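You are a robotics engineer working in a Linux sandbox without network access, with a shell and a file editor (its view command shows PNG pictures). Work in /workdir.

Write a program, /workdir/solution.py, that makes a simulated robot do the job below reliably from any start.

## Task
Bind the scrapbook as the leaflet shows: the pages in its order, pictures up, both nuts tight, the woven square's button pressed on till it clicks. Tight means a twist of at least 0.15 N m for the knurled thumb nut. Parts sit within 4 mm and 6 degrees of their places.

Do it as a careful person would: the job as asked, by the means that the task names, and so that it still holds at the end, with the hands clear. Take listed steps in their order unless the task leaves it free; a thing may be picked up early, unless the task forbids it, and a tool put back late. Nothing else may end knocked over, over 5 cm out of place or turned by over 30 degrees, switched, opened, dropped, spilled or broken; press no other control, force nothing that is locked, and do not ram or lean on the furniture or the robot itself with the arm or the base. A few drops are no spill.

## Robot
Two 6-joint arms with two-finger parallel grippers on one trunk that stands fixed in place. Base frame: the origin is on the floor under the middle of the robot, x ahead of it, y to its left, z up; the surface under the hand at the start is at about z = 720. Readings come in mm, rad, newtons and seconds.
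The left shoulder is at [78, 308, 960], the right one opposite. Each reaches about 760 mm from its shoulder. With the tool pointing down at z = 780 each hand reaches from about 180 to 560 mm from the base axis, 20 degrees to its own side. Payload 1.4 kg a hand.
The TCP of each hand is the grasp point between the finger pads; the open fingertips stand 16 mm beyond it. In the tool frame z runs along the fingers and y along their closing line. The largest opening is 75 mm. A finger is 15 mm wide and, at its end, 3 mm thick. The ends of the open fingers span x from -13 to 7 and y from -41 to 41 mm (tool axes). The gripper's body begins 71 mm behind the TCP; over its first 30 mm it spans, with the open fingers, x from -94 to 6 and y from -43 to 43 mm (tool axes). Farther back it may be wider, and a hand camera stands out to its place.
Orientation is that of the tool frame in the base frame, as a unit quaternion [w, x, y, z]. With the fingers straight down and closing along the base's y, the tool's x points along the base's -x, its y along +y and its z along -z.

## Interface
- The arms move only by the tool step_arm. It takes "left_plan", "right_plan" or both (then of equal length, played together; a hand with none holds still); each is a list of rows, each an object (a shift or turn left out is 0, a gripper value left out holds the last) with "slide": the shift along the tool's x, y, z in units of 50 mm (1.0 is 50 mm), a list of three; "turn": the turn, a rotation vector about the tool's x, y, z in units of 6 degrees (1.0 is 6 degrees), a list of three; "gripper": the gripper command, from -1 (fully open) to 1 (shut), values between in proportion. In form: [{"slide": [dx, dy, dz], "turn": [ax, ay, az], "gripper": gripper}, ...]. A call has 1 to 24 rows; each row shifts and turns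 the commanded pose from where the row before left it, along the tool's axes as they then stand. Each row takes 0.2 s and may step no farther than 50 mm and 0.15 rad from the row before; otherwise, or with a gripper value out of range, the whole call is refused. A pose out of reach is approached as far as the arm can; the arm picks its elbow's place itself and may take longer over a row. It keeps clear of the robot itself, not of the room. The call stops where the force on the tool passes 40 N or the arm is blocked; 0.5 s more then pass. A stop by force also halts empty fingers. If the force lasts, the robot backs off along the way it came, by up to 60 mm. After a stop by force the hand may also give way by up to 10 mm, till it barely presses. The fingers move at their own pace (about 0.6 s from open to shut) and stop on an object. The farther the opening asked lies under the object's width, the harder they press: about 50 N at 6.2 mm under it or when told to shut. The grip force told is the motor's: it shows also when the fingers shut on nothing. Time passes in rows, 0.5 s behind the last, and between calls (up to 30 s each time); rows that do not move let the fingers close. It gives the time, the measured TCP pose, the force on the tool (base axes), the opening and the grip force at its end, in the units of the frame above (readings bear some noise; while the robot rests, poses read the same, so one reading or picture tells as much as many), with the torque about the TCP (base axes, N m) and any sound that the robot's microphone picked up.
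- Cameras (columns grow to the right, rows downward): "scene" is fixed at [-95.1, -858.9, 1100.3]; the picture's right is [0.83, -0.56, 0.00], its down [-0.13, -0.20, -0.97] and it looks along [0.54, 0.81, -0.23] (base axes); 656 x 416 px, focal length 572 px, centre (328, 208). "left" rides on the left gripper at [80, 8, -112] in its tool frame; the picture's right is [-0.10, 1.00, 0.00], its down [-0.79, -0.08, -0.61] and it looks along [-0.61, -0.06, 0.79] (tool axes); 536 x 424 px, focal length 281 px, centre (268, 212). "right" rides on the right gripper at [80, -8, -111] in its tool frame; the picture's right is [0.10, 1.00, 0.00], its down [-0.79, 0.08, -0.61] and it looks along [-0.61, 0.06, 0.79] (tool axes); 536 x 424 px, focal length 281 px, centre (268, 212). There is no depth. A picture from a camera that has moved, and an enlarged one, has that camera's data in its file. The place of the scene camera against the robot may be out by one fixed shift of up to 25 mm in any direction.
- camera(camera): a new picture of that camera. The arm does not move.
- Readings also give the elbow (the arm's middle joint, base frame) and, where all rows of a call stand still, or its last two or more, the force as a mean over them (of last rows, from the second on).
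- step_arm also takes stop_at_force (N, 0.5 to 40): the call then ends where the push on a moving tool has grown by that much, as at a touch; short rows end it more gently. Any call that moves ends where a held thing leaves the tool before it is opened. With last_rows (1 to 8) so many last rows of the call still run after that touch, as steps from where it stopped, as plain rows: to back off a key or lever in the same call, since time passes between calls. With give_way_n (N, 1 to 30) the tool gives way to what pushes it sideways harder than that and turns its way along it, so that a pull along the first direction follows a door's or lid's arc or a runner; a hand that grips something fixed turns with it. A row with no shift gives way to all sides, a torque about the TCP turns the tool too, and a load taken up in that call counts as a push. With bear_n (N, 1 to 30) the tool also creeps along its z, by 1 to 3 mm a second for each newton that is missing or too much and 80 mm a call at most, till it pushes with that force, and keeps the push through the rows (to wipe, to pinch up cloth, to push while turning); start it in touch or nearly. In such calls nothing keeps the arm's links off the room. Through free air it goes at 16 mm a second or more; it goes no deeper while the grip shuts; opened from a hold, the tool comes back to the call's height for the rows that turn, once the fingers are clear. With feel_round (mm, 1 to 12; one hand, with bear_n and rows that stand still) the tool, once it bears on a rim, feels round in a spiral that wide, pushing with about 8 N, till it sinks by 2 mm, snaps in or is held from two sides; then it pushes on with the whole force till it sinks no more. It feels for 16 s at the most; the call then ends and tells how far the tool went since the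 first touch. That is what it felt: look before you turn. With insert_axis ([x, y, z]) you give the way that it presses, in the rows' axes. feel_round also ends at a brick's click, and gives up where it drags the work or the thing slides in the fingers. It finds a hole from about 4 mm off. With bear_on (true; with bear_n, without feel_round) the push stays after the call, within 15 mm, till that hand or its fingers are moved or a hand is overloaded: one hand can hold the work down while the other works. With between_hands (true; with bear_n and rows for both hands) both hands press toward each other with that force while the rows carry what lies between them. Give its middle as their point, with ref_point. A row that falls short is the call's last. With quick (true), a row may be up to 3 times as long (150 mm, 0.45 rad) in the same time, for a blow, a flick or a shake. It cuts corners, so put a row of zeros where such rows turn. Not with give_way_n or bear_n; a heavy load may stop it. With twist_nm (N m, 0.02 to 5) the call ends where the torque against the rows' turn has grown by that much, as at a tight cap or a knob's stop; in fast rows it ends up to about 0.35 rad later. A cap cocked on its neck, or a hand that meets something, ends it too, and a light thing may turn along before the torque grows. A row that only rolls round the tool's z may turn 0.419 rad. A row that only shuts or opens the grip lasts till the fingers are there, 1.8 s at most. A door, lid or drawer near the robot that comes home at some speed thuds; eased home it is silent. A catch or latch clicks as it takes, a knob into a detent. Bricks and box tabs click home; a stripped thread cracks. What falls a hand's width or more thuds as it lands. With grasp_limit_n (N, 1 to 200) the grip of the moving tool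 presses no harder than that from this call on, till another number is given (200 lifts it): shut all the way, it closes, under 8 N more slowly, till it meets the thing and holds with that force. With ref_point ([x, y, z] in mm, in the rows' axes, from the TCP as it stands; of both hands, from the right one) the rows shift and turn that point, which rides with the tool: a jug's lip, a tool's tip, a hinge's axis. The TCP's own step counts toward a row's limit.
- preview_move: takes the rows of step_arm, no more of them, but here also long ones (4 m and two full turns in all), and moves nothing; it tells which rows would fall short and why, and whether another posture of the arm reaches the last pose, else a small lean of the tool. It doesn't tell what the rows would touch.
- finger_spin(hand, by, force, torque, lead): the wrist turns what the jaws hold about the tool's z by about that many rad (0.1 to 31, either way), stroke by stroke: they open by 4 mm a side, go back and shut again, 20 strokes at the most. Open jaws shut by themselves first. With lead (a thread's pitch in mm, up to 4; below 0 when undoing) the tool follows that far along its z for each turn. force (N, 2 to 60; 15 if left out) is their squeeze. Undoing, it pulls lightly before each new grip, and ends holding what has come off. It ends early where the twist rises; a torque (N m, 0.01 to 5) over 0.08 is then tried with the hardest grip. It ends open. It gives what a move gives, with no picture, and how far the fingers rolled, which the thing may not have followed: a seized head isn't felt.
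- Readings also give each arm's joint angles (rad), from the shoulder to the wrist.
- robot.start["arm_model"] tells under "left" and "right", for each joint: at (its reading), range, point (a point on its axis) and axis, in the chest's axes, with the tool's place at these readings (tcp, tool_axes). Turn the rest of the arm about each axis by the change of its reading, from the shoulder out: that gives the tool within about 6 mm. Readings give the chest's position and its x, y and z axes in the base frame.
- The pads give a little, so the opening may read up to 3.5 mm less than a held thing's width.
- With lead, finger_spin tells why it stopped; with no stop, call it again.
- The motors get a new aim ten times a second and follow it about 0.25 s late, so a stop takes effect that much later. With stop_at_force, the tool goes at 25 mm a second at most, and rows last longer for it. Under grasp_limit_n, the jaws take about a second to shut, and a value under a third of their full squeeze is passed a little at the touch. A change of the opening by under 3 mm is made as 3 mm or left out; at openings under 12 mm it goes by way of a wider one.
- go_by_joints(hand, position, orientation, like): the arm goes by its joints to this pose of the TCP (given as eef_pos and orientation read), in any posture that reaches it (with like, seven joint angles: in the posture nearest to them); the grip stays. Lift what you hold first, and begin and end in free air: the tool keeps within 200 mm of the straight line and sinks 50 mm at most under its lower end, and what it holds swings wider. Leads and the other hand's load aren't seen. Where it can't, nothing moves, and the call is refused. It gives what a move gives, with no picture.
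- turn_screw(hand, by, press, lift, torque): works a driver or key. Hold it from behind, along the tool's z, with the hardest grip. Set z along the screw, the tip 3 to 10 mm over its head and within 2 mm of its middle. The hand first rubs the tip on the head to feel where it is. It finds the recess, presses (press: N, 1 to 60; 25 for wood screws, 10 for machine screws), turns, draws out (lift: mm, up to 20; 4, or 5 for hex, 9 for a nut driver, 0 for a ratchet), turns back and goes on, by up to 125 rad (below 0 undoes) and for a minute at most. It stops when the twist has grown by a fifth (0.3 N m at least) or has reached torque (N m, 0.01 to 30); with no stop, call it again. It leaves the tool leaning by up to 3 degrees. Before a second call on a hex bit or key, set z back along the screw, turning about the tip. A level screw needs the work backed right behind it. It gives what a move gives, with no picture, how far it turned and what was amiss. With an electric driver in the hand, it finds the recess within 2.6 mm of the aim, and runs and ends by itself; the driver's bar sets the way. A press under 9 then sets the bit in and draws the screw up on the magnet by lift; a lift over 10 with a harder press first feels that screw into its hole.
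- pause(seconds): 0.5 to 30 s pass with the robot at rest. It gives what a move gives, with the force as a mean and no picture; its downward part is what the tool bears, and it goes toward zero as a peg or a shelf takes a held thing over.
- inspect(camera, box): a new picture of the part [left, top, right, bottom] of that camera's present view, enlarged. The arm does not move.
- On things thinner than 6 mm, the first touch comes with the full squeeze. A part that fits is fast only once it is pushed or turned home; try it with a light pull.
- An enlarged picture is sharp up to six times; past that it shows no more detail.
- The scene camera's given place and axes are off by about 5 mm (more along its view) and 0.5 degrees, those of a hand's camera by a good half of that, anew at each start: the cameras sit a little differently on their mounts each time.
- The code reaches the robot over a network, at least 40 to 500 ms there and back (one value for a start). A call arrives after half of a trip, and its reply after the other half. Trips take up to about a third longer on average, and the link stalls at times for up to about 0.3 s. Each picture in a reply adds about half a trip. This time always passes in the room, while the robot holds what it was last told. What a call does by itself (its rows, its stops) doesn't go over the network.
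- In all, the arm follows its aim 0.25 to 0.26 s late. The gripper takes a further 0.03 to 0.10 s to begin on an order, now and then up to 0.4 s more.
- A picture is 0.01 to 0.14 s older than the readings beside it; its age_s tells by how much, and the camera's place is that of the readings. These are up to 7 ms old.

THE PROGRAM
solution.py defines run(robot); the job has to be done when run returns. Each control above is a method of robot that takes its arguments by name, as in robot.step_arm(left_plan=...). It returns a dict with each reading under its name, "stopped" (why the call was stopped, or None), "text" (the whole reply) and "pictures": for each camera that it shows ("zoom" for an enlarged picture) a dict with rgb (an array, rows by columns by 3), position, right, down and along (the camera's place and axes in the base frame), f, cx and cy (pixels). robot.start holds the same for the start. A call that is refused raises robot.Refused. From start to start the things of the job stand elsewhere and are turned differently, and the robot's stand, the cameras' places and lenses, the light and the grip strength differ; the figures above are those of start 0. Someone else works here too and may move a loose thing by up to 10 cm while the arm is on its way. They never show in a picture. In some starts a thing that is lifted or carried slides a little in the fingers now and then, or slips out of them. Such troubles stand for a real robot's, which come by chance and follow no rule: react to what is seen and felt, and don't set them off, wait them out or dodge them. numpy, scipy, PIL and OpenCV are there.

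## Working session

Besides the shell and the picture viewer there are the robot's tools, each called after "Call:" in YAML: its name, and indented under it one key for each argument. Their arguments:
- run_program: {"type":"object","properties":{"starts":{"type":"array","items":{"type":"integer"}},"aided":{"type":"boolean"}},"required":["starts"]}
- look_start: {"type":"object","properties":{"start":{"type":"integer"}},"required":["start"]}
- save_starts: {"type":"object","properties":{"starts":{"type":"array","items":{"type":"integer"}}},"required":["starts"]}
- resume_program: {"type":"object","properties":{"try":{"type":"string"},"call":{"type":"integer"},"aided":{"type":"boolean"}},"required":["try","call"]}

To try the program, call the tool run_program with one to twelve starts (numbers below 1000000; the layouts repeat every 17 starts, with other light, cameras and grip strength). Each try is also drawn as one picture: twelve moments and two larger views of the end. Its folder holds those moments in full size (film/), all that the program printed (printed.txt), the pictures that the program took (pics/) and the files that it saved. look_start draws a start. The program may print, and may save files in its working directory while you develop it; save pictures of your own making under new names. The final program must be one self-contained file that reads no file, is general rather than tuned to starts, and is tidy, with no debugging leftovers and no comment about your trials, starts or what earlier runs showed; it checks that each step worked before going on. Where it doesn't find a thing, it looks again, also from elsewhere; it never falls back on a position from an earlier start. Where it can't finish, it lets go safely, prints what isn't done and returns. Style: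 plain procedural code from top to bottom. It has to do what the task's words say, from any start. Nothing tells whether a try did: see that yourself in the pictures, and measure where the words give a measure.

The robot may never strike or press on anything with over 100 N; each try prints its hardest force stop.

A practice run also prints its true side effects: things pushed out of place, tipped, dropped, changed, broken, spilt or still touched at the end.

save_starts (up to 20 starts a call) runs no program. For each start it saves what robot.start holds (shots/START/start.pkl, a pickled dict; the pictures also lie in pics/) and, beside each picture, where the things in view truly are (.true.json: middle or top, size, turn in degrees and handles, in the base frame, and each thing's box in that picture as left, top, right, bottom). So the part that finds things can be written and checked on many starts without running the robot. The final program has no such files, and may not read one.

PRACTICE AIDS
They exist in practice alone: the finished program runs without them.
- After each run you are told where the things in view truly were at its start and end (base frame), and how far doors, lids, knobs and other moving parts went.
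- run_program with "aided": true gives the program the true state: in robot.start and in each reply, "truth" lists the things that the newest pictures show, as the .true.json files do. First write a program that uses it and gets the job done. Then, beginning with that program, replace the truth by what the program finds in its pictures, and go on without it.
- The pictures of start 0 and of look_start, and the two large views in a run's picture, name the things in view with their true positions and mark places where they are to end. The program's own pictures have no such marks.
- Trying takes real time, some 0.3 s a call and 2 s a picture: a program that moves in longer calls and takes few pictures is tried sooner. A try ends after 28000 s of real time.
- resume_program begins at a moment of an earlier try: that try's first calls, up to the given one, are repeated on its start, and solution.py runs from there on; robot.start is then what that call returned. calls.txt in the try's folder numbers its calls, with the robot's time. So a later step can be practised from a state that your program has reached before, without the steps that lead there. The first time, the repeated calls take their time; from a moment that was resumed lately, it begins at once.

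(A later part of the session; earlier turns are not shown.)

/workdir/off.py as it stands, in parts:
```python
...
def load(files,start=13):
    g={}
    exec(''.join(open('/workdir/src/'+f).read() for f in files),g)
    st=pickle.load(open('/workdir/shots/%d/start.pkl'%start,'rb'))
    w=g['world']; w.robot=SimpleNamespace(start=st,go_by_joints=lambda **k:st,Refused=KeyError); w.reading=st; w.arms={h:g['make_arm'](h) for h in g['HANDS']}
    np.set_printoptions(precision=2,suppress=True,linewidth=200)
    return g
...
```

Call:
run_program:
  starts: [142,144,146,147,149,150,151,153,154,169]

```text
start 142: the program ran to its end; ended at 2017 s after 1223 calls; force stops 0; side effects: none; picture: runs/041_start142/film.png
truly, at the start (base frame, mm): red scrapbook page middle [566.0, -258.0, 797.0], turned 180.0 degrees; spine spacer middle [535.0, 270.0, 735.0], turned -91.0 degrees; orange scrapbook page middle [398.0, -258.0, 797.0], turned 180.0 degrees; spine spacer middle [535.0, 226.0, 735.0], turned -90.0 degrees; yellow scrapbook page middle [482.0, -258.0, 797.0], turned 180.0 degrees; spine spacer middle [535.0, 182.0, 735.0], turned -89.0 degrees; green scrapbook page middle [524.0, -258.0, 797.0], turned -180.0 degrees; spine spacer middle [535.0, 138.0, 735.0], turned -91.0 degrees; purple scrapbook page middle [440.0, -258.0, 797.0], turned -180.0 degrees; spine spacer middle [535.0, 94.0, 735.0], turned -90.0 degrees; scrapbook front cover middle [605.0, -258.0, 792.0], turned 180.0 degrees; woven square middle [420.0, 247.0, 737.0], turned -86.0 degrees; wooden button middle [614.0, 121.0, 725.0], turned 107.0 degrees; knurled thumb nut middle [375.0, 227.0, 726.0], turned 171.0 degrees; knurled thumb nut middle [392.0, -112.0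, 726.0], turned 2.0 degrees; scrapbook back cover middle [495.0, -33.0, 756.0], turned -90.0 degrees
truly, at the end (base frame, mm): red scrapbook page middle [496.0, -42.0, 742.0], turned -91.0 degrees; orange scrapbook page middle [496.0, -42.0, 747.0], turned -90.0 degrees; spine spacer middle [495.0, 18.0, 748.0], turned -91.0 degrees; yellow scrapbook page middle [497.0, -42.0, 752.0], turned -89.0 degrees; spine spacer middle [495.0, 18.0, 743.0], turned -91.0 degrees; green scrapbook page middle [495.0, -43.0, 757.0], turned -91.0 degrees; spine spacer middle [495.0, 19.0, 757.0], turned -89.0 degrees; purple scrapbook page middle [496.0, -42.0, 762.0], turned -90.0 degrees; spine spacer middle [495.0, 19.0, 752.0], turned -89.0 degrees; scrapbook front cover middle [495.0, -33.0, 771.0], turned -91.0 degrees; woven square middle [495.0, -47.0, 769.0], turned -90.0 degrees; wooden button middle [495.0, -47.0, 776.0], turned 127.0 degrees; knurled thumb nut middle [523.0, 19.0, 773.0], turned 102.0 degrees; knurled thumb nut middle [467.0, 19.0, 773.0], turned 10.0 degrees; yellow bead middle [380.0, -463.0, 727.0], turned 0.0 degrees; yellow bead middle [380.0, -513.0, 727.0], turned 0.0 degrees
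Nut 1 is tight: 0.28 N m.
Nut 2 is tight: 0.27 N m.
The scrapbook is bound.

start 144: the program ran to its end; ended at 2076 s after 1154 calls; force stops 1, the hardest at 42 N; side effects: none; picture: runs/041_start144/film.png
truly, at the start (base frame, mm): red scrapbook page middle [516.0, -308.0, 797.0], turned 180.0 degrees; spine spacer middle [485.0, 220.0, 735.0], turned -91.0 degrees; orange scrapbook page middle [348.0, -308.0, 797.0], turned 180.0 degrees; spine spacer middle [485.0, 176.0, 735.0], turned -90.0 degrees; yellow scrapbook page middle [432.0, -308.0, 797.0], turned 180.0 degrees; spine spacer middle [485.0, 132.0, 735.0], turned -89.0 degrees; green scrapbook page middle [474.0, -308.0, 797.0], turned -180.0 degrees; spine spacer middle [485.0, 88.0, 735.0], turned -91.0 degrees; purple scrapbook page middle [390.0, -308.0, 797.0], turned -180.0 degrees; spine spacer middle [485.0, 44.0, 735.0], turned -90.0 degrees; scrapbook front cover middle [555.0, -308.0, 792.0], turned 180.0 degrees; woven square middle [370.0, 197.0, 737.0], turned -86.0 degrees; wooden button middle [299.0, 124.0, 725.0], turned -170.0 degrees; knurled thumb nut middle [463.0, 259.0, 726.0], turned 29.0 degrees; knurled thumb nut middle [307.0, -38.0, 726.0], turned -162.0 degrees; yellow bead middle [330.0, -513.0, 727.0], turned 0.0 degrees
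truly, at the end (base frame, mm): red scrapbook page middle [446.0, -92.0, 742.0], turned -90.0 degrees; orange scrapbook page middle [446.0, -91.0, 747.0], turned -90.0 degrees; spine spacer middle [445.0, -31.0, 743.0], turned -91.0 degrees; yellow scrapbook page middle [445.0, -91.0, 752.0], turned -90.0 degrees; spine spacer middle [445.0, -31.0, 748.0], turned -91.0 degrees; green scrapbook page middle [445.0, -92.0, 757.0], turned -91.0 degrees; spine spacer middle [445.0, -31.0, 753.0], turned -91.0 degrees; purple scrapbook page middle [445.0, -92.0, 762.0], turned -90.0 degrees; spine spacer middle [445.0, -30.0, 757.0], turned -90.0 degrees; scrapbook front cover middle [445.0, -82.0, 771.0], turned -91.0 degrees; woven square middle [445.0, -96.0, 769.0], turned -90.0 degrees; wooden button middle [445.0, -96.0, 776.0], turned 130.0 degrees; knurled thumb nut middle [473.0, -31.0, 773.0], turned -104.0 degrees; knurled thumb nut middle [417.0, -30.0, 773.0], turned 109.0 degrees; yellow bead middle [330.0, -513.0, 727.0], turned 0.0 degrees; rose calyx middle [405.0, -455.0, 725.0], turned -90.0 degrees
Nut 1 is tight: 0.27 N m.
Nut 2 is tight: 0.29 N m.
The scrapbook is bound.

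start 146: the program ran to its end; ended at 2385 s after 1116 calls; force stops 0; side effects: none; picture: runs/041_start146/film.png
truly, at the start (base frame, mm): red scrapbook page middle [516.0, -308.0, 797.0], turned 180.0 degrees; spine spacer middle [485.0, 220.0, 735.0], turned -91.0 degrees; orange scrapbook page middle [348.0, -308.0, 797.0], turned 180.0 degrees; spine spacer middle [485.0, 176.0, 735.0], turned -90.0 degrees; yellow scrapbook page middle [432.0, -308.0, 797.0], turned 180.0 degrees; spine spacer middle [485.0, 132.0, 735.0], turned -89.0 degrees; green scrapbook page middle [474.0, -308.0, 797.0], turned -180.0 degrees; spine spacer middle [485.0, 88.0, 735.0], turned -91.0 degrees; purple scrapbook page middle [390.0, -308.0, 797.0], turned -180.0 degrees; spine spacer middle [485.0, 44.0, 735.0], turned -90.0 degrees; scrapbook front cover middle [555.0, -308.0, 792.0], turned 180.0 degrees; woven square middle [378.0, 195.0, 737.0], turned -87.0 degrees; wooden button middle [530.0, -9.0, 725.0], turned 140.0 degrees; knurled thumb nut middle [647.0, 225.0, 726.0], turned -25.0 degrees; knurled thumb nut middle [380.0, -203.0, 726.0], turned 127.0 degrees; yellow bead middle [330.0, -513.0, 727.0], turned 0.0 degrees
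truly, at the end (base frame, mm): red scrapbook page middle [446.0, -92.0, 742.0], turned -89.0 degrees; orange scrapbook page middle [445.0, -93.0, 747.0], turned -90.0 degrees; spine spacer middle [445.0, -32.0, 748.0], turned -90.0 degrees; yellow scrapbook page middle [445.0, -93.0, 752.0], turned -90.0 degrees; spine spacer middle [445.0, -32.0, 743.0], turned -90.0 degrees; green scrapbook page middle [445.0, -93.0, 757.0], turned -90.0 degrees; spine spacer middle [444.0, -31.0, 753.0], turned -90.0 degrees; purple scrapbook page middle [446.0, -92.0, 762.0], turned -89.0 degrees; scrapbook front cover middle [444.0, -82.0, 771.0], turned -90.0 degrees; woven square middle [445.0, -96.0, 769.0], turned -90.0 degrees; wooden button middle [444.0, -96.0, 776.0], turned 109.0 degrees; knurled thumb nut middle [473.0, -31.0, 773.0], turned -23.0 degrees; knurled thumb nut middle [417.0, -31.0, 773.0], turned 102.0 degrees; yellow bead middle [330.0, -513.0, 727.0], turned 0.0 degrees; rose calyx middle [405.0, -455.0, 725.0], turned -90.0 degrees; short stem middle [490.0, -448.0, 771.0], turned -90.0 degrees
Nut 1 is tight: 0.27 N m.
Nut 2 is tight: 0.29 N m.
The scrapbook is bound.

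start 147: the program ran to its end; ended at 1967 s after 1135 calls; force stops 0; side effects: none; picture: runs/041_start147/film.png
truly, at the start (base frame, mm): red scrapbook page middle [566.0, -258.0, 797.0], turned 180.0 degrees; spine spacer middle [535.0, 270.0, 735.0], turned -91.0 degrees; orange scrapbook page middle [398.0, -258.0, 797.0], turned 180.0 degrees; spine spacer middle [535.0, 226.0, 735.0], turned -90.0 degrees; yellow scrapbook page middle [482.0, -258.0, 797.0], turned 180.0 degrees; spine spacer middle [535.0, 182.0, 735.0], turned -89.0 degrees; green scrapbook page middle [524.0, -258.0, 797.0], turned -180.0 degrees; spine spacer middle [535.0, 138.0, 735.0], turned -91.0 degrees; purple scrapbook page middle [440.0, -258.0, 797.0], turned -180.0 degrees; spine spacer middle [535.0, 94.0, 735.0], turned -90.0 degrees; scrapbook front cover middle [605.0, -258.0, 792.0], turned 180.0 degrees; woven square middle [420.0, 247.0, 737.0], turned -86.0 degrees; wooden button middle [345.0, 73.0, 725.0], turned -176.0 degrees; knurled thumb nut middle [411.0, 201.0, 726.0], turned -180.0 degrees; knurled thumb nut middle [580.0, -126.0, 726.0], turned 167.0 degrees; yellow bead middle [380.0, -463.0, 727.0], turned 0.0 degrees
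truly, at the end (base frame, mm): red scrapbook page middle [496.0, -41.0, 742.0], turned -91.0 degrees; orange scrapbook page middle [495.0, -43.0, 747.0], turned -90.0 degrees; yellow scrapbook page middle [495.0, -43.0, 752.0], turned -90.0 degrees; green scrapbook page middle [494.0, -43.0, 757.0], turned -90.0 degrees; purple scrapbook page middle [495.0, -43.0, 762.0], turned -90.0 degrees; scrapbook front cover middle [496.0, -33.0, 771.0], turned -90.0 degrees; woven square middle [495.0, -46.0, 769.0], turned -90.0 degrees; wooden button middle [496.0, -47.0, 776.0], turned 144.0 degrees; knurled thumb nut middle [523.0, 19.0, 773.0], turned -171.0 degrees; knurled thumb nut middle [467.0, 19.0, 773.0], turned 112.0 degrees; yellow bead middle [380.0, -463.0, 727.0], turned 0.0 degrees; yellow bead middle [380.0, -513.0, 727.0], turned 0.0 degrees; rose calyx middle [455.0, -405.0, 725.0], turned -90.0 degrees; yellow bead middle [380.0, -563.0, 727.0], turned 0.0 degrees; large petal cup middle [455.0, -493.0, 733.0], turned -90.0 degrees; short stem middle [540.0, -398.0, 771.0], turned -90.0 degrees
Nut 1 is tight: 0.27 N m.
Nut 2 is tight: 0.28 N m.
The scrapbook is bound.

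start 149: the program ran to its end; ended at 2186 s after 1254 calls; force stops 0; side effects: none; picture: runs/041_start149/film.png
truly, at the start (base frame, mm): red scrapbook page middle [516.0, -208.0, 797.0], turned 180.0 degrees; spine spacer middle [485.0, 320.0, 735.0], turned -91.0 degrees; orange scrapbook page middle [348.0, -208.0, 797.0], turned 180.0 degrees; spine spacer middle [485.0, 276.0, 735.0], turned -90.0 degrees; yellow scrapbook page middle [432.0, -208.0, 797.0], turned 180.0 degrees; spine spacer middle [485.0, 232.0, 735.0], turned -89.0 degrees; green scrapbook page middle [474.0, -208.0, 797.0], turned -180.0 degrees; spine spacer middle [485.0, 188.0, 735.0], turned -91.0 degrees; purple scrapbook page middle [390.0, -208.0, 797.0], turned -180.0 degrees; spine spacer middle [485.0, 144.0, 735.0], turned -90.0 degrees; scrapbook front cover middle [555.0, -208.0, 792.0], turned 180.0 degrees; woven square middle [374.0, 302.0, 737.0], turned -91.0 degrees; wooden button middle [351.0, 89.0, 725.0], turned 10.0 degrees; knurled thumb nut middle [528.0, -54.0, 726.0], turned 145.0 degrees; knurled thumb nut middle [319.0, 22.0, 726.0], turned -27.0 degrees; scrapbook back cover middle [445.0, 17.0, 756.0], turned -90.0 degrees
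truly, at the end (base frame, mm): red scrapbook page middle [446.0, 8.0, 742.0], turned -90.0 degrees; orange scrapbook page middle [445.0, 9.0, 747.0], turned -90.0 degrees; spine spacer middle [445.0, 70.0, 748.0], turned -90.0 degrees; yellow scrapbook page middle [446.0, 9.0, 752.0], turned -90.0 degrees; spine spacer middle [445.0, 69.0, 743.0], turned -90.0 degrees; green scrapbook page middle [444.0, 8.0, 757.0], turned -92.0 degrees; spine spacer middle [445.0, 68.0, 753.0], turned -91.0 degrees; purple scrapbook page middle [446.0, 9.0, 762.0], turned -90.0 degrees; scrapbook front cover middle [446.0, 16.0, 771.0], turned -90.0 degrees; woven square middle [445.0, 2.0, 769.0], turned -90.0 degrees; wooden button middle [446.0, 3.0, 776.0], turned 40.0 degrees; knurled thumb nut middle [473.0, 69.0, 773.0], turned 115.0 degrees; knurled thumb nut middle [417.0, 70.0, 773.0], turned -111.0 degrees; yellow bead middle [330.0, -413.0, 727.0], turned 0.0 degrees; yellow bead middle [330.0, -463.0, 727.0], turned 0.0 degrees; yellow bead middle [330.0, -513.0, 727.0], turned 0.0 degrees
Nut 1 is tight: 0.28 N m.
Nut 2 is tight: 0.32 N m.
The scrapbook is bound.

start 150: the program ran to its end; ended at 2152 s after 1214 calls; force stops 0; side effects: none; picture: runs/041_start150/film.png
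truly, at the start (base frame, mm): red scrapbook page middle [516.0, -308.0, 797.0], turned 180.0 degrees; spine spacer middle [485.0, 220.0, 735.0], turned -91.0 degrees; orange scrapbook page middle [348.0, -308.0, 797.0], turned 180.0 degrees; spine spacer middle [485.0, 176.0, 735.0], turned -90.0 degrees; yellow scrapbook page middle [432.0, -308.0, 797.0], turned 180.0 degrees; spine spacer middle [485.0, 132.0, 735.0], turned -89.0 degrees; green scrapbook page middle [474.0, -308.0, 797.0], turned -180.0 degrees; spine spacer middle [485.0, 88.0, 735.0], turned -91.0 degrees; purple scrapbook page middle [390.0, -308.0, 797.0], turned -180.0 degrees; spine spacer middle [485.0, 44.0, 735.0], turned -90.0 degrees; scrapbook front cover middle [555.0, -308.0, 792.0], turned 180.0 degrees; woven square middle [370.0, 197.0, 737.0], turned -86.0 degrees; wooden button middle [601.0, 152.0, 725.0], turned 43.0 degrees; knurled thumb nut middle [694.0, 161.0, 726.0], turned 74.0 degrees; knurled thumb nut middle [326.0, 269.0, 726.0], turned 77.0 degrees; scrapbook back cover middle [445.0, -83.0, 756.0], turned -90.0 degrees
truly, at the end (base frame, mm): red scrapbook page middle [446.0, -91.0, 742.0], turned -90.0 degrees; orange scrapbook page middle [446.0, -92.0, 747.0], turned -90.0 degrees; spine spacer middle [445.0, -32.0, 743.0], turned -90.0 degrees; yellow scrapbook page middle [446.0, -93.0, 752.0], turned -90.0 degrees; spine spacer middle [445.0, -32.0, 748.0], turned -90.0 degrees; green scrapbook page middle [443.0, -92.0, 757.0], turned -92.0 degrees; spine spacer middle [446.0, -32.0, 757.0], turned -90.0 degrees; purple scrapbook page middle [445.0, -91.0, 762.0], turned -90.0 degrees; spine spacer middle [445.0, -32.0, 753.0], turned -90.0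 degrees; scrapbook front cover middle [445.0, -83.0, 771.0], turned -91.0 degrees; woven square middle [444.0, -98.0, 769.0], turned -91.0 degrees; wooden button middle [444.0, -97.0, 776.0], turned 73.0 degrees; knurled thumb nut middle [473.0, -31.0, 773.0], turned 28.0 degrees; knurled thumb nut middle [417.0, -31.0, 773.0], turned 76.0 degrees; yellow bead middle [330.0, -513.0, 727.0], turned 0.0 degrees; rose calyx middle [405.0, -455.0, 725.0], turned -90.0 degrees
Nut 1 is tight: 0.27 N m.
Nut 2 is tight: 0.27 N m.
The scrapbook is bound.

start 151: the program ran to its end; ended at 2118 s after 1187 calls; force stops 0; side effects: none; picture: runs/041_start151/film.png
truly, at the start (base frame, mm): red scrapbook page middle [566.0, -208.0, 797.0], turned 180.0 degrees; spine spacer middle [535.0, 320.0, 735.0], turned -91.0 degrees; orange scrapbook page middle [398.0, -208.0, 797.0], turned 180.0 degrees; spine spacer middle [535.0, 276.0, 735.0], turned -90.0 degrees; yellow scrapbook page middle [482.0, -208.0, 797.0], turned 180.0 degrees; spine spacer middle [535.0, 232.0, 735.0], turned -89.0 degrees; green scrapbook page middle [524.0, -208.0, 797.0], turned -180.0 degrees; spine spacer middle [535.0, 188.0, 735.0], turned -91.0 degrees; purple scrapbook page middle [440.0, -208.0, 797.0], turned -180.0 degrees; spine spacer middle [535.0, 144.0, 735.0], turned -90.0 degrees; scrapbook front cover middle [605.0, -208.0, 792.0], turned 180.0 degrees; woven square middle [420.0, 297.0, 737.0], turned -86.0 degrees; wooden button middle [600.0, -63.0, 725.0], turned 32.0 degrees; knurled thumb nut middle [485.0, 135.0, 726.0], turned 63.0 degrees; knurled thumb nut middle [550.0, -80.0, 726.0], turned -177.0 degrees; yellow bead middle [380.0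, -513.0, 727.0], turned 0.0 degrees
truly, at the end (base frame, mm): red scrapbook page middle [496.0, 9.0, 742.0], turned -90.0 degrees; orange scrapbook page middle [494.0, 9.0, 747.0], turned -90.0 degrees; yellow scrapbook page middle [494.0, 9.0, 752.0], turned -90.0 degrees; green scrapbook page middle [495.0, 9.0, 757.0], turned -90.0 degrees; purple scrapbook page middle [495.0, 8.0, 762.0], turned -91.0 degrees; scrapbook front cover middle [494.0, 17.0, 771.0], turned -91.0 degrees; woven square middle [494.0, 3.0, 769.0], turned -91.0 degrees; wooden button middle [494.0, 3.0, 776.0], turned 88.0 degrees; knurled thumb nut middle [467.0, 70.0, 773.0], turned -3.0 degrees; knurled thumb nut middle [523.0, 70.0, 773.0], turned 67.0 degrees; yellow bead middle [380.0, -413.0, 727.0], turned 0.0 degrees; yellow bead middle [380.0, -463.0, 727.0], turned 0.0 degrees; yellow bead middle [380.0, -513.0, 727.0], turned 0.0 degrees; large petal cup middle [455.0, -443.0, 733.0], turned -90.0 degrees; rose calyx middle [455.0, -355.0, 725.0], turned -90.0 degrees; middle petal cup middle [455.0, -528.0, 733.0], turned -90.0 degrees
Nut 1 is tight: 0.27 N m.
Nut 2 is tight: 0.27 N m.
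The scrapbook is bound.

start 153: the program ran to its end; ended at 2414 s after 1138 calls; force stops 0; side effects: none; picture: runs/041_start153/film.png
truly, at the start (base frame, mm): red scrapbook page middle [466.0, -358.0, 797.0], turned 180.0 degrees; spine spacer middle [435.0, 170.0, 735.0], turned -91.0 degrees; orange scrapbook page middle [298.0, -358.0, 797.0], turned 180.0 degrees; spine spacer middle [435.0, 126.0, 735.0], turned -90.0 degrees; yellow scrapbook page middle [382.0, -358.0, 797.0], turned 180.0 degrees; spine spacer middle [435.0, 82.0, 735.0], turned -89.0 degrees; green scrapbook page middle [424.0, -358.0, 797.0], turned -180.0 degrees; spine spacer middle [435.0, 38.0, 735.0], turned -91.0 degrees; purple scrapbook page middle [340.0, -358.0, 797.0], turned -180.0 degrees; spine spacer middle [435.0, -6.0, 735.0], turned -90.0 degrees; scrapbook front cover middle [505.0, -358.0, 792.0], turned 180.0 degrees; woven square middle [320.0, 147.0, 737.0], turned -86.0 degrees; wooden button middle [560.0, 172.0, 725.0], turned -17.0 degrees; knurled thumb nut middle [311.0, -205.0, 726.0], turned 41.0 degrees; knurled thumb nut middle [476.0, -212.0, 726.0], turned -25.0 degrees; scrapbook back cover middle [395.0, -133.0, 756.0], turned -90.0 degrees
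truly, at the end (base frame, mm): red scrapbook page middle [395.0, -141.0, 742.0], turned -90.0 degrees; orange scrapbook page middle [394.0, -142.0, 747.0], turned -90.0 degrees; yellow scrapbook page middle [394.0, -142.0, 752.0], turned -90.0 degrees; green scrapbook page middle [396.0, -142.0, 757.0], turned -89.0 degrees; purple scrapbook page middle [395.0, -141.0, 762.0], turned -91.0 degrees; scrapbook front cover middle [395.0, -133.0, 771.0], turned -91.0 degrees; woven square middle [394.0, -147.0, 769.0], turned -90.0 degrees; wooden button middle [395.0, -146.0, 776.0], turned 11.0 degrees; knurled thumb nut middle [367.0, -80.0, 773.0], turned -132.0 degrees; knurled thumb nut middle [423.0, -81.0, 773.0], turned -148.0 degrees; short stem middle [440.0, -498.0, 771.0], turned -90.0 degrees; rose calyx middle [355.0, -505.0, 725.0], turned -90.0 degrees; short stem middle [440.0, -548.0, 770.0], turned -90.0 degrees; yellow bead middle [280.0, -563.0, 727.0], turned 0.0 degrees; large petal cup middle [355.0, -593.0, 733.0], turned -90.0 degrees; yellow bead middle [280.0, -613.0, 727.0], turned 0.0 degrees
Nut 1 is tight: 0.27 N m.
A part has slipped out of the right hand.
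Nut 2 is tight: 0.30 N m.
The scrapbook is bound.

start 154: the program ran to its end; ended at 2261 s after 1245 calls; force stops 0; side effects: none; picture: runs/041_start154/film.png
truly, at the start (base frame, mm): red scrapbook page middle [416.0, -308.0, 797.0], turned 180.0 degrees; spine spacer middle [385.0, 220.0, 735.0], turned -91.0 degrees; spine spacer middle [385.0, 176.0, 735.0], turned -90.0 degrees; yellow scrapbook page middle [332.0, -308.0, 797.0], turned -180.0 degrees; spine spacer middle [385.0, 132.0, 735.0], turned -89.0 degrees; green scrapbook page middle [374.0, -308.0, 797.0], turned -180.0 degrees; spine spacer middle [378.0, 81.0, 735.0], turned -92.0 degrees; purple scrapbook page middle [290.0, -308.0, 797.0], turned -180.0 degrees; spine spacer middle [385.0, 44.0, 735.0], turned -90.0 degrees; scrapbook front cover middle [455.0, -308.0, 792.0], turned -180.0 degrees; woven square middle [270.0, 197.0, 737.0], turned -86.0 degrees; wooden button middle [465.0, 230.0, 725.0], turned -165.0 degrees; knurled thumb nut middle [259.0, 16.0, 726.0], turned -52.0 degrees; knurled thumb nut middle [558.0, 247.0, 726.0], turned 136.0 degrees; scrapbook back cover middle [345.0, -83.0, 756.0], turned -90.0 degrees; scrapbook leaflet middle [593.0, -84.0, 853.0], turned -89.0 degrees
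truly, at the end (base frame, mm): red scrapbook page middle [346.0, -91.0, 742.0], turned -90.0 degrees; orange scrapbook page middle [345.0, -92.0, 747.0], turned -91.0 degrees; spine spacer middle [345.0, -30.0, 743.0], turned -90.0 degrees; yellow scrapbook page middle [345.0, -91.0, 752.0], turned -90.0 degrees; spine spacer middle [345.0, -30.0, 753.0], turned -90.0 degrees; green scrapbook page middle [344.0, -92.0, 757.0], turned -91.0 degrees; spine spacer middle [345.0, -31.0, 748.0], turned -91.0 degrees; purple scrapbook page middle [347.0, -91.0, 762.0], turned -89.0 degrees; spine spacer middle [346.0, -31.0, 757.0], turned -91.0 degrees; scrapbook front cover middle [345.0, -83.0, 771.0], turned -91.0 degrees; woven square middle [345.0, -97.0, 769.0], turned -90.0 degrees; wooden button middle [345.0, -97.0, 776.0], turned -174.0 degrees; knurled thumb nut middle [317.0, -30.0, 773.0], turned -49.0 degrees; knurled thumb nut middle [373.0, -31.0, 773.0], turned 22.0 degrees; short stem middle [390.0, -448.0, 771.0], turned -90.0 degrees; short stem middle [390.0, -498.0, 770.0], turned -90.0 degrees
Nut 1 is tight: 0.27 N m.
Nut 2 is tight: 0.29 N m.
The scrapbook is bound.

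start 169: the program ran to its end; ended at 2274 s after 1235 calls; force stops 0; side effects: none; picture: runs/041_start169/film.png
truly, at the start (base frame, mm): red scrapbook page middle [566.0, -308.0, 797.0], turned 180.0 degrees; spine spacer middle [535.0, 220.0, 735.0], turned -91.0 degrees; orange scrapbook page middle [398.0, -308.0, 797.0], turned 180.0 degrees; spine spacer middle [535.0, 176.0, 735.0], turned -90.0 degrees; yellow scrapbook page middle [482.0, -308.0, 797.0], turned 180.0 degrees; spine spacer middle [535.0, 132.0, 735.0], turned -89.0 degrees; green scrapbook page middle [524.0, -308.0, 797.0], turned -180.0 degrees; spine spacer middle [535.0, 88.0, 735.0], turned -91.0 degrees; purple scrapbook page middle [440.0, -308.0, 797.0], turned -180.0 degrees; spine spacer middle [535.0, 44.0, 735.0], turned -90.0 degrees; scrapbook front cover middle [605.0, -308.0, 792.0], turned 180.0 degrees; woven square middle [421.0, 204.0, 737.0], turned -85.0 degrees; wooden button middle [374.0, 70.0, 725.0], turned -138.0 degrees; knurled thumb nut middle [384.0, -134.0, 726.0], turned -119.0 degrees; knurled thumb nut middle [572.0, -48.0, 726.0], turned 68.0 degrees; scrapbook back cover middle [495.0, -83.0, 756.0], turned -90.0 degrees
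truly, at the end (base frame, mm): red scrapbook page middle [494.0, -91.0, 742.0], turned -90.0 degrees; orange scrapbook page middle [495.0, -92.0, 747.0], turned -89.0 degrees; spine spacer middle [494.0, -32.0, 743.0], turned -91.0 degrees; yellow scrapbook page middle [494.0, -91.0, 752.0], turned -90.0 degrees; spine spacer middle [495.0, -31.0, 748.0], turned -90.0 degrees; green scrapbook page middle [495.0, -92.0, 757.0], turned -90.0 degrees; spine spacer middle [495.0, -32.0, 757.0], turned -90.0 degrees; purple scrapbook page middle [495.0, -92.0, 762.0], turned -90.0 degrees; spine spacer middle [495.0, -32.0, 753.0], turned -90.0 degrees; scrapbook front cover middle [495.0, -83.0, 771.0], turned -90.0 degrees; woven square middle [494.0, -96.0, 769.0], turned -90.0 degrees; wooden button middle [495.0, -97.0, 776.0], turned -138.0 degrees; knurled thumb nut middle [467.0, -31.0, 773.0], turned -160.0 degrees; knurled thumb nut middle [523.0, -31.0, 773.0], turned 12.0 degrees; yellow bead middle [380.0, -513.0, 727.0], turned 0.0 degrees; yellow bead middle [380.0, -563.0, 727.0], turned 0.0 degrees
Nut 1 is tight: 0.28 N m.
Nut 2 is tight: 0.27 N m.
The scrapbook is bound.
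```

```bash
cd /workdir; cmp solution.py final_041.py && echo same; ls runs/041_start144 runs/041_start144/film | head -40; ls runs/041_start144/pics | tail -5; grep -v -E "^[0-9]+ [0-9.]+ s (step_arm|camera|inspect|go_by_joints)$" runs/041_start144/calls.txt | head; cat runs/041_start144/printed.txt
```

```text
same
runs/041_start144:
calls.txt
film
film.png
pics
printed.txt
solution.py

runs/041_start144/film:
00_0s.png
01_55s.png
02_119s.png
03_196s.png
04_309s.png
05_491s.png
06_752s.png
07_927s.png
08_1159s.png
09_1431s.png
10_1767s.png
11_2076s.png
945_zoom.png
954_zoom.json
954_zoom.png
961_zoom.json
961_zoom.png
Nut 1 is tight: 0.27 N m.
Nut 2 is tight: 0.29 N m.
The scrapbook is bound.
```

View /workdir/runs/041_start144/film.png

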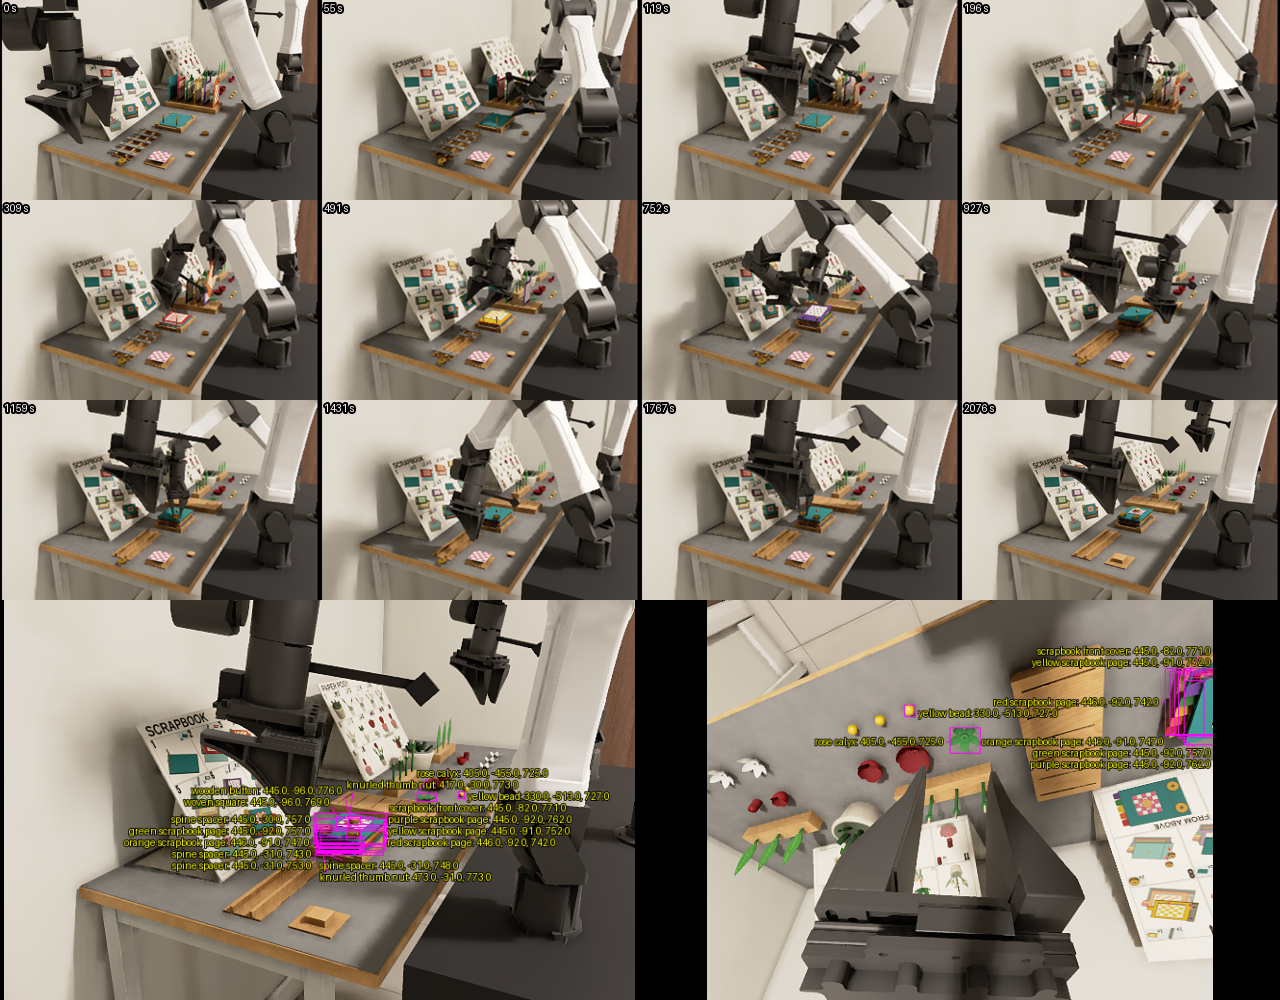

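```bash
cd /workdir && python3 - <<'EOF'
import cv2,glob,numpy as np,os,re
ims=[]
for d in sorted(glob.glob('runs/041_start*')):
    ps=sorted(glob.glob(d+'/pics/*.png'),key=lambda f:int(os.path.basename(f).split('_')[0]))
    im=cv2.resize(cv2.imread(ps[-2]),(402,318)); cv2.putText(im,d[-3:]+' '+os.path.basename(ps[-2]),(4,16),0,.55,(0,255,255),2); ims.append(im)
ims+= [0*ims[0]]*2
cv2.imwrite('/tmp/m.png',np.vstack([np.hstack(ims[i:i+4]) for i in range(0,12,4)]))
EOF
tail -42 runs/041_start144/calls.txt | tr '\n' ';'; echo; cat runs/041_start144/pics/961_zoom.json | head -c 600
```

```text
1111 2026.8 s inspect;1112 2033.5 s step_arm;1113 2034.3 s go_by_joints;1114 2035.9 s step_arm;1115 2039.0 s step_arm;1116 2039.1 s camera;1117 2039.3 s inspect;1118 2040.9 s step_arm;1119 2041.8 s step_arm;1120 2043.4 s step_arm;1121 2044.9 s step_arm;1122 2047.1 s step_arm;1123 2047.2 s inspect;1124 2047.5 s inspect;1125 2048.5 s go_by_joints;1126 2051.9 s step_arm;1127 2052.1 s camera;1128 2053.7 s step_arm;1129 2053.8 s inspect;1130 2054.7 s step_arm;1131 2054.8 s inspect;1132 2055.0 s inspect;1133 2055.2 s inspect;1134 2055.4 s inspect;1135 2059.5 s step_arm;1136 2059.7 s inspect;1137 2059.8 s inspect;1138 2061.2 s step_arm;1139 2061.3 s inspect;1140 2061.5 s inspect;1141 2063.2 s step_arm;1142 2064.6 s step_arm;1143 2066.1 s step_arm;1144 2067.5 s step_arm;1145 2068.4 s go_by_joints;1146 2069.8 s step_arm;1147 2071.5 s step_arm;1148 2071.6 s inspect;1149 2071.8 s inspect;1150 2072.1 s inspect;1151 2072.3 s inspect;1152 2076.2 s step_arm;
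{"position": [425.9, -118.7, 887.8], "right": [-0.8993, 0.4373, -0.0069], "down": [0.3026, 0.6335, 0.7121], "along": [0.3158, 0.6383, -0.702], "f": 1244.4, "cx": 296.8, "cy": 285.1, "age_s": 0.038}
```

View /tmp/m.png

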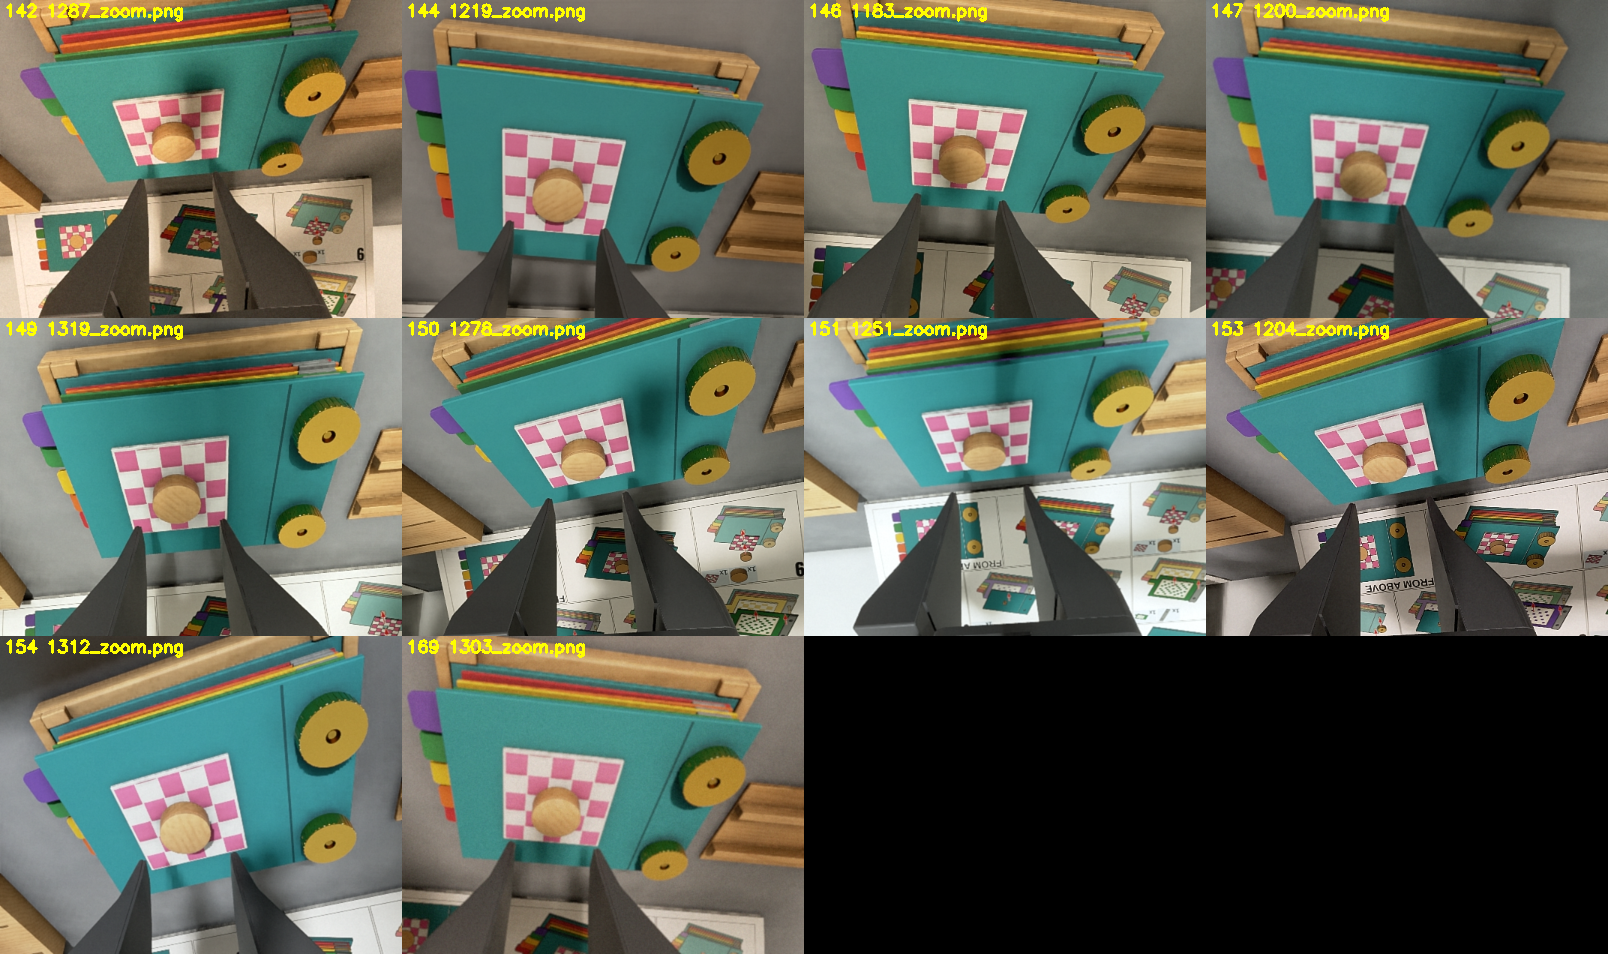

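```bash
cd /workdir && python3 - <<'EOF'
import glob,os,json,numpy as np
d='runs/041_start144'
calls=[l.split() for l in open(d+'/calls.txt') if l[0].isdigit()]
pics=sorted(glob.glob(d+'/pics/*.json'),key=lambda f:int(os.path.basename(f).split('_')[0]))
pics=[p for p in pics if not os.path.basename(p).startswith('000')]
print(len(pics),sum(c[3] in('camera','inspect') for c in calls))
out='';t0=0;k=0
for n,t,_,name in calls:
    t=float(t)
    if name=='camera':
        j=json.load(open(pics[k])); out+='\n%s %.0fs %s %s: '%(n,t,os.path.basename(pics[k])[:-5],np.round(np.subtract(j['position'],[445,-83,738])).astype(int)); k+=1
    elif name=='inspect': out+='i '; k+=1
    elif name=='go_by_joints': out+='G '
    else: out+='%.0f '%(t-t0)
    t0=t
print('\n'.join(l[:230] for l in out.split('\n')))
EOF
```

```text
303 303
G G 3 
4 5s 005_left [-230  282  345]: 2 2 
7 10s 008_left [-138  145  208]: i 6 
10 16s 012_left [-31 163 238]: i 5 
13 21s 016_left [-140  -69  166]: i 6 2 
17 30s 021_left [ 26  87 278]: i 3 
20 33s 025_left [-224   30  313]: i 6 3 
24 43s 030_left [-223   55  305]: i 6 3 
28 52s 035_left [-46 200 317]: i 2 
31 55s 039_left [-85  61 196]: i 6 2 
35 63s 044_left [-150  206  273]: i 4 4 
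39 71s 049_right [-119  -75  269]: i 6 
42 78s 053_right [-185   -5  240]: i 7 3 
46 88s 058_right [-102 -190  312]: i 4 
49 92s 062_right [-166   19  239]: i 3 
52 96s 065_right [-113   52  185]: i 7 1 
56 104s 070_right [-179  166  285]: i 6 3 
60 114s 075_right [  50 -186  218]: i 5 
63 119s 079_right [-131  -80  155]: i 4 
66 123s 082_right [-194 -158  283]: i 5 
69 128s 086_left [-24 212 184]: 4 
71 133s 088_right [-145 -231  343]: i G 2 6 3 2 2 1 1 1 1 1 3 G 6 1 4 
89 170s 110_left [-41 143 243]: i 3 i i 4 i 2 5 2 3 i i 6 3 
104 199s 128_left [ -8 192 259]: i G 1 5 1 
110 208s 135_left [-81 264 116]: i 2 2 2 2 G 3 6 
119 225s 145_right [ -39 -230  213]: i 2 i i 4 i 2 i G 2 2 i i 6 4 
135 249s 163_right [-143 -233  341]: i i 2 
139 251s 167_right [ -74 -231  340]: i i G 1 6 3 2 3 1 G 1 2 6 3 2 
155 284s 185_right [-145 -231  343]: i G 2 5 3 1 2 2 1 1 1 1 4 5 G 6 1 5 2 
175 327s 208_left [-41 142 243]: i 3 i i 4 i 4 i 2 5 2 3 i i 6 3 
192 360s 226_left [ -7 193 260]: i G 2 6 
197 369s 232_left [-82 218 116]: i 2 2 1 1 2 2 G 2 4 
208 386s 243_right [-100 -222  201]: i 2 i i 4 i 2 i G 1 2 i i 6 2 
224 408s 260_right [-144 -232  342]: i G 2 6 3 1 1 2 2 1 1 1 1 3 5 G 6 1 5 2 
245 452s 283_left [-41 144 242]: i 3 i i 4 i 4 i 4 i 1 i 2 5 2 3 i i 6 3 
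266 491s 306_left [ -8 192 259]: i G 1 5 1 1 
273 502s 313_left [-82 177 117]: i 2 2 1 2 2 G 2 4 
283 517s 323_right [-100 -222  200]: i 2 i i 4 i 2 i G 1 2 i i 6 2 
299 539s 340_right [-145 -230  342]: i G 2 6 3 1 2 2 1 1 1 1 1 4 5 G 6 1 4 2 
320 583s 363_left [-48 182 292]: i 3 i i 4 i 4 i 4 i 1 i 2 5 2 3 i i 6 3 
341 622s 385_left [ -7 194 260]: i G 2 5 1 1 1 1 
350 634s 394_left [-83 131 116]: i 2 2 2 2 G 2 6 
359 650s 404_right [ -38 -230  212]: i 2 i i 4 i 4 i 4 i 4 i 4 i 4 i 1 i G 2 2 i i 6 4 
385 694s 431_right [-143 -232  339]: i G 2 6 3 1 2 2 2 1 1 1 4 5 G 6 1 5 2 
405 737s 452_left [-57 178 205]: i 3 i i 4 i 2 5 2 3 i i 6 1 
420 764s 468_left [ -8 194 260]: 2 
422 767s 470_left [ -5 267 261]: i G 2 5 1 
428 776s 476_left [-81 312 115]: i 2 1 2 2 2 G 3 4 
438 793s 487_right [-100 -222  200]: i 2 i i 4 i 1 i G 2 2 i i 4 
453 809s 502_right [ -80 -227  294]: i G 2 2 1 
459 815s 508_right [ -75 -229   75]: 2 1 2 1 1 1 1 1 2 G 6 1 3 G 1 2 5 6 3 2 
480 857s 530_right [ -40 -204  259]: i G 2 4 1 
486 866s 536_right [ -94 -245  164]: i 2 2 2 2 G 3 4 2 
496 883s 547_left [-49 182 261]: i 2 i i 4 i 1 i G 2 2 i i 6 2 
512 903s 563_right [-150  -38  263]: i 6 G 1 4 1 1 1 
521 919s 572_right [-197  -35  139]: i 2 2 2 2 i i G 3 
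531 931s 583_right [-127   46  199]: 2 i i 1 i i i i 4 i i 1 i i G 2 2 4 
550 949s 602_right [-72 -38 175]: i 2 1 2 8 1 G 1 6 1 i 1 2 10 1 G 2 5 1 i 1 1 2 7 1 G 2 6 1 i 1 1 1 1 2 8 1 G 1 6 1 i 1 2 9 1 G 1 6 1 i 1 1 1 2 8 1 G 1 6 1 i 1 2 9 1 G 2 5 1 i 1 2 9 1 G 2 5 1 i 1 2 9 1 G 1 6 1 i 1 2 9 1 G 2 5 1 i
759 1387s 818_right [-149  -37  265]: 4 
761 1391s 820_right [ 58 -46 259]: 7 3 G 1 1 6 1 2 
770 1412s 831_left [-200  158  242]: 3 
772 1415s 833_left [ -7 175 231]: 3 
774 1418s 835_left [-148  281  260]: i G 2 6 3 1 1 
782 1436s 844_left [-14 227 117]: i 2 2 1 2 i i G 4 
792 1449s 854_left [-92  57 180]: 2 i i 1 i i i i 4 i i 4 i i G 2 2 7 2 5 
813 1478s 875_right [-17 -37 174]: i 2 1 1 2 9 1 G 1 6 1 i 1 1 2 9 1 G 1 6 1 i 1 2 10 1 G 2 5 1 i 1 1 2 8 1 G 1 6 1 i 1 2 9 1 G 1 6 1 i 1 2 7 1 G 1 6 1 i 1 2 8 1 G 1 6 1 i 1 2 9 1 G 2 6 1 i 1 2 4 G 2 2 i 1 1 1 1 1 2 1 1 1 1 1 1 1 
1059 1948s 1126_left [-121  269  258]: i 5 G 1 3 1 
1066 1959s 1133_left [-75 413  96]: i 2 2 1 3 2 G 4 
1075 1973s 1143_left [  4 111 147]: 2 i 1 i i i i 4 i i 1 i i G 1 2 i i 6 2 2 
1097 1997s 1165_right [-150  -38  262]: i i i 6 2 
1103 2007s 1171_right [ 58 -48 261]: 6 3 G 6 3 2 
1110 2026s 1178_left [-137  180  251]: i 7 G 2 3 
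1116 2039s 1184_right [-191  116  140]: i 2 1 2 2 2 i i G 3 
1127 2052s 1195_right [-98 -20 199]: 2 i 1 i i i i 4 i i 1 i i 2 1 2 1 G 1 2 i i i i 4 
```

```bash
cd /workdir && ls runs/041_start144/pics | grep png | awk -F_ '$1>=163 && $1<=187' | tr '\n' ' '; sed -n 135,157p runs/041_start144/calls.txt | tr '\n' ';'; python3 - <<'EOF'
import cv2,glob,numpy as np,os
ps=[p for p in sorted(glob.glob('runs/041_start144/pics/*.png')) if 163<=int(os.path.basename(p).split('_')[0])<=187]
ims=[]
for p in ps:
    im=cv2.resize(cv2.imread(p),(500,396)); cv2.putText(im,os.path.basename(p),(4,16),0,.55,(0,255,255),2); ims.append(im)
while len(ims)%3: ims.append(0*ims[0])
cv2.imwrite('/tmp/m.png',np.vstack([np.hstack(ims[i:i+3]) for i in range(0,len(ims),3)]))
EOF
```

```text
163_right.png 164_zoom.png 165_zoom.png 167_right.png 168_zoom.png 169_zoom.png 185_right.png 186_zoom.png 135 249.0 s camera;136 249.3 s inspect;137 249.5 s inspect;138 251.1 s step_arm;139 251.2 s camera;140 251.5 s inspect;141 251.7 s inspect;142 252.6 s go_by_joints;143 254.0 s step_arm;144 259.5 s step_arm;145 262.5 s step_arm;146 264.6 s step_arm;147 267.2 s step_arm;148 268.6 s step_arm;149 269.6 s go_by_joints;150 271.0 s step_arm;151 273.5 s step_arm;152 279.4 s step_arm;153 282.4 s step_arm;154 284.0 s step_arm;155 284.2 s camera;156 284.4 s inspect;157 285.4 s go_by_joints;
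```

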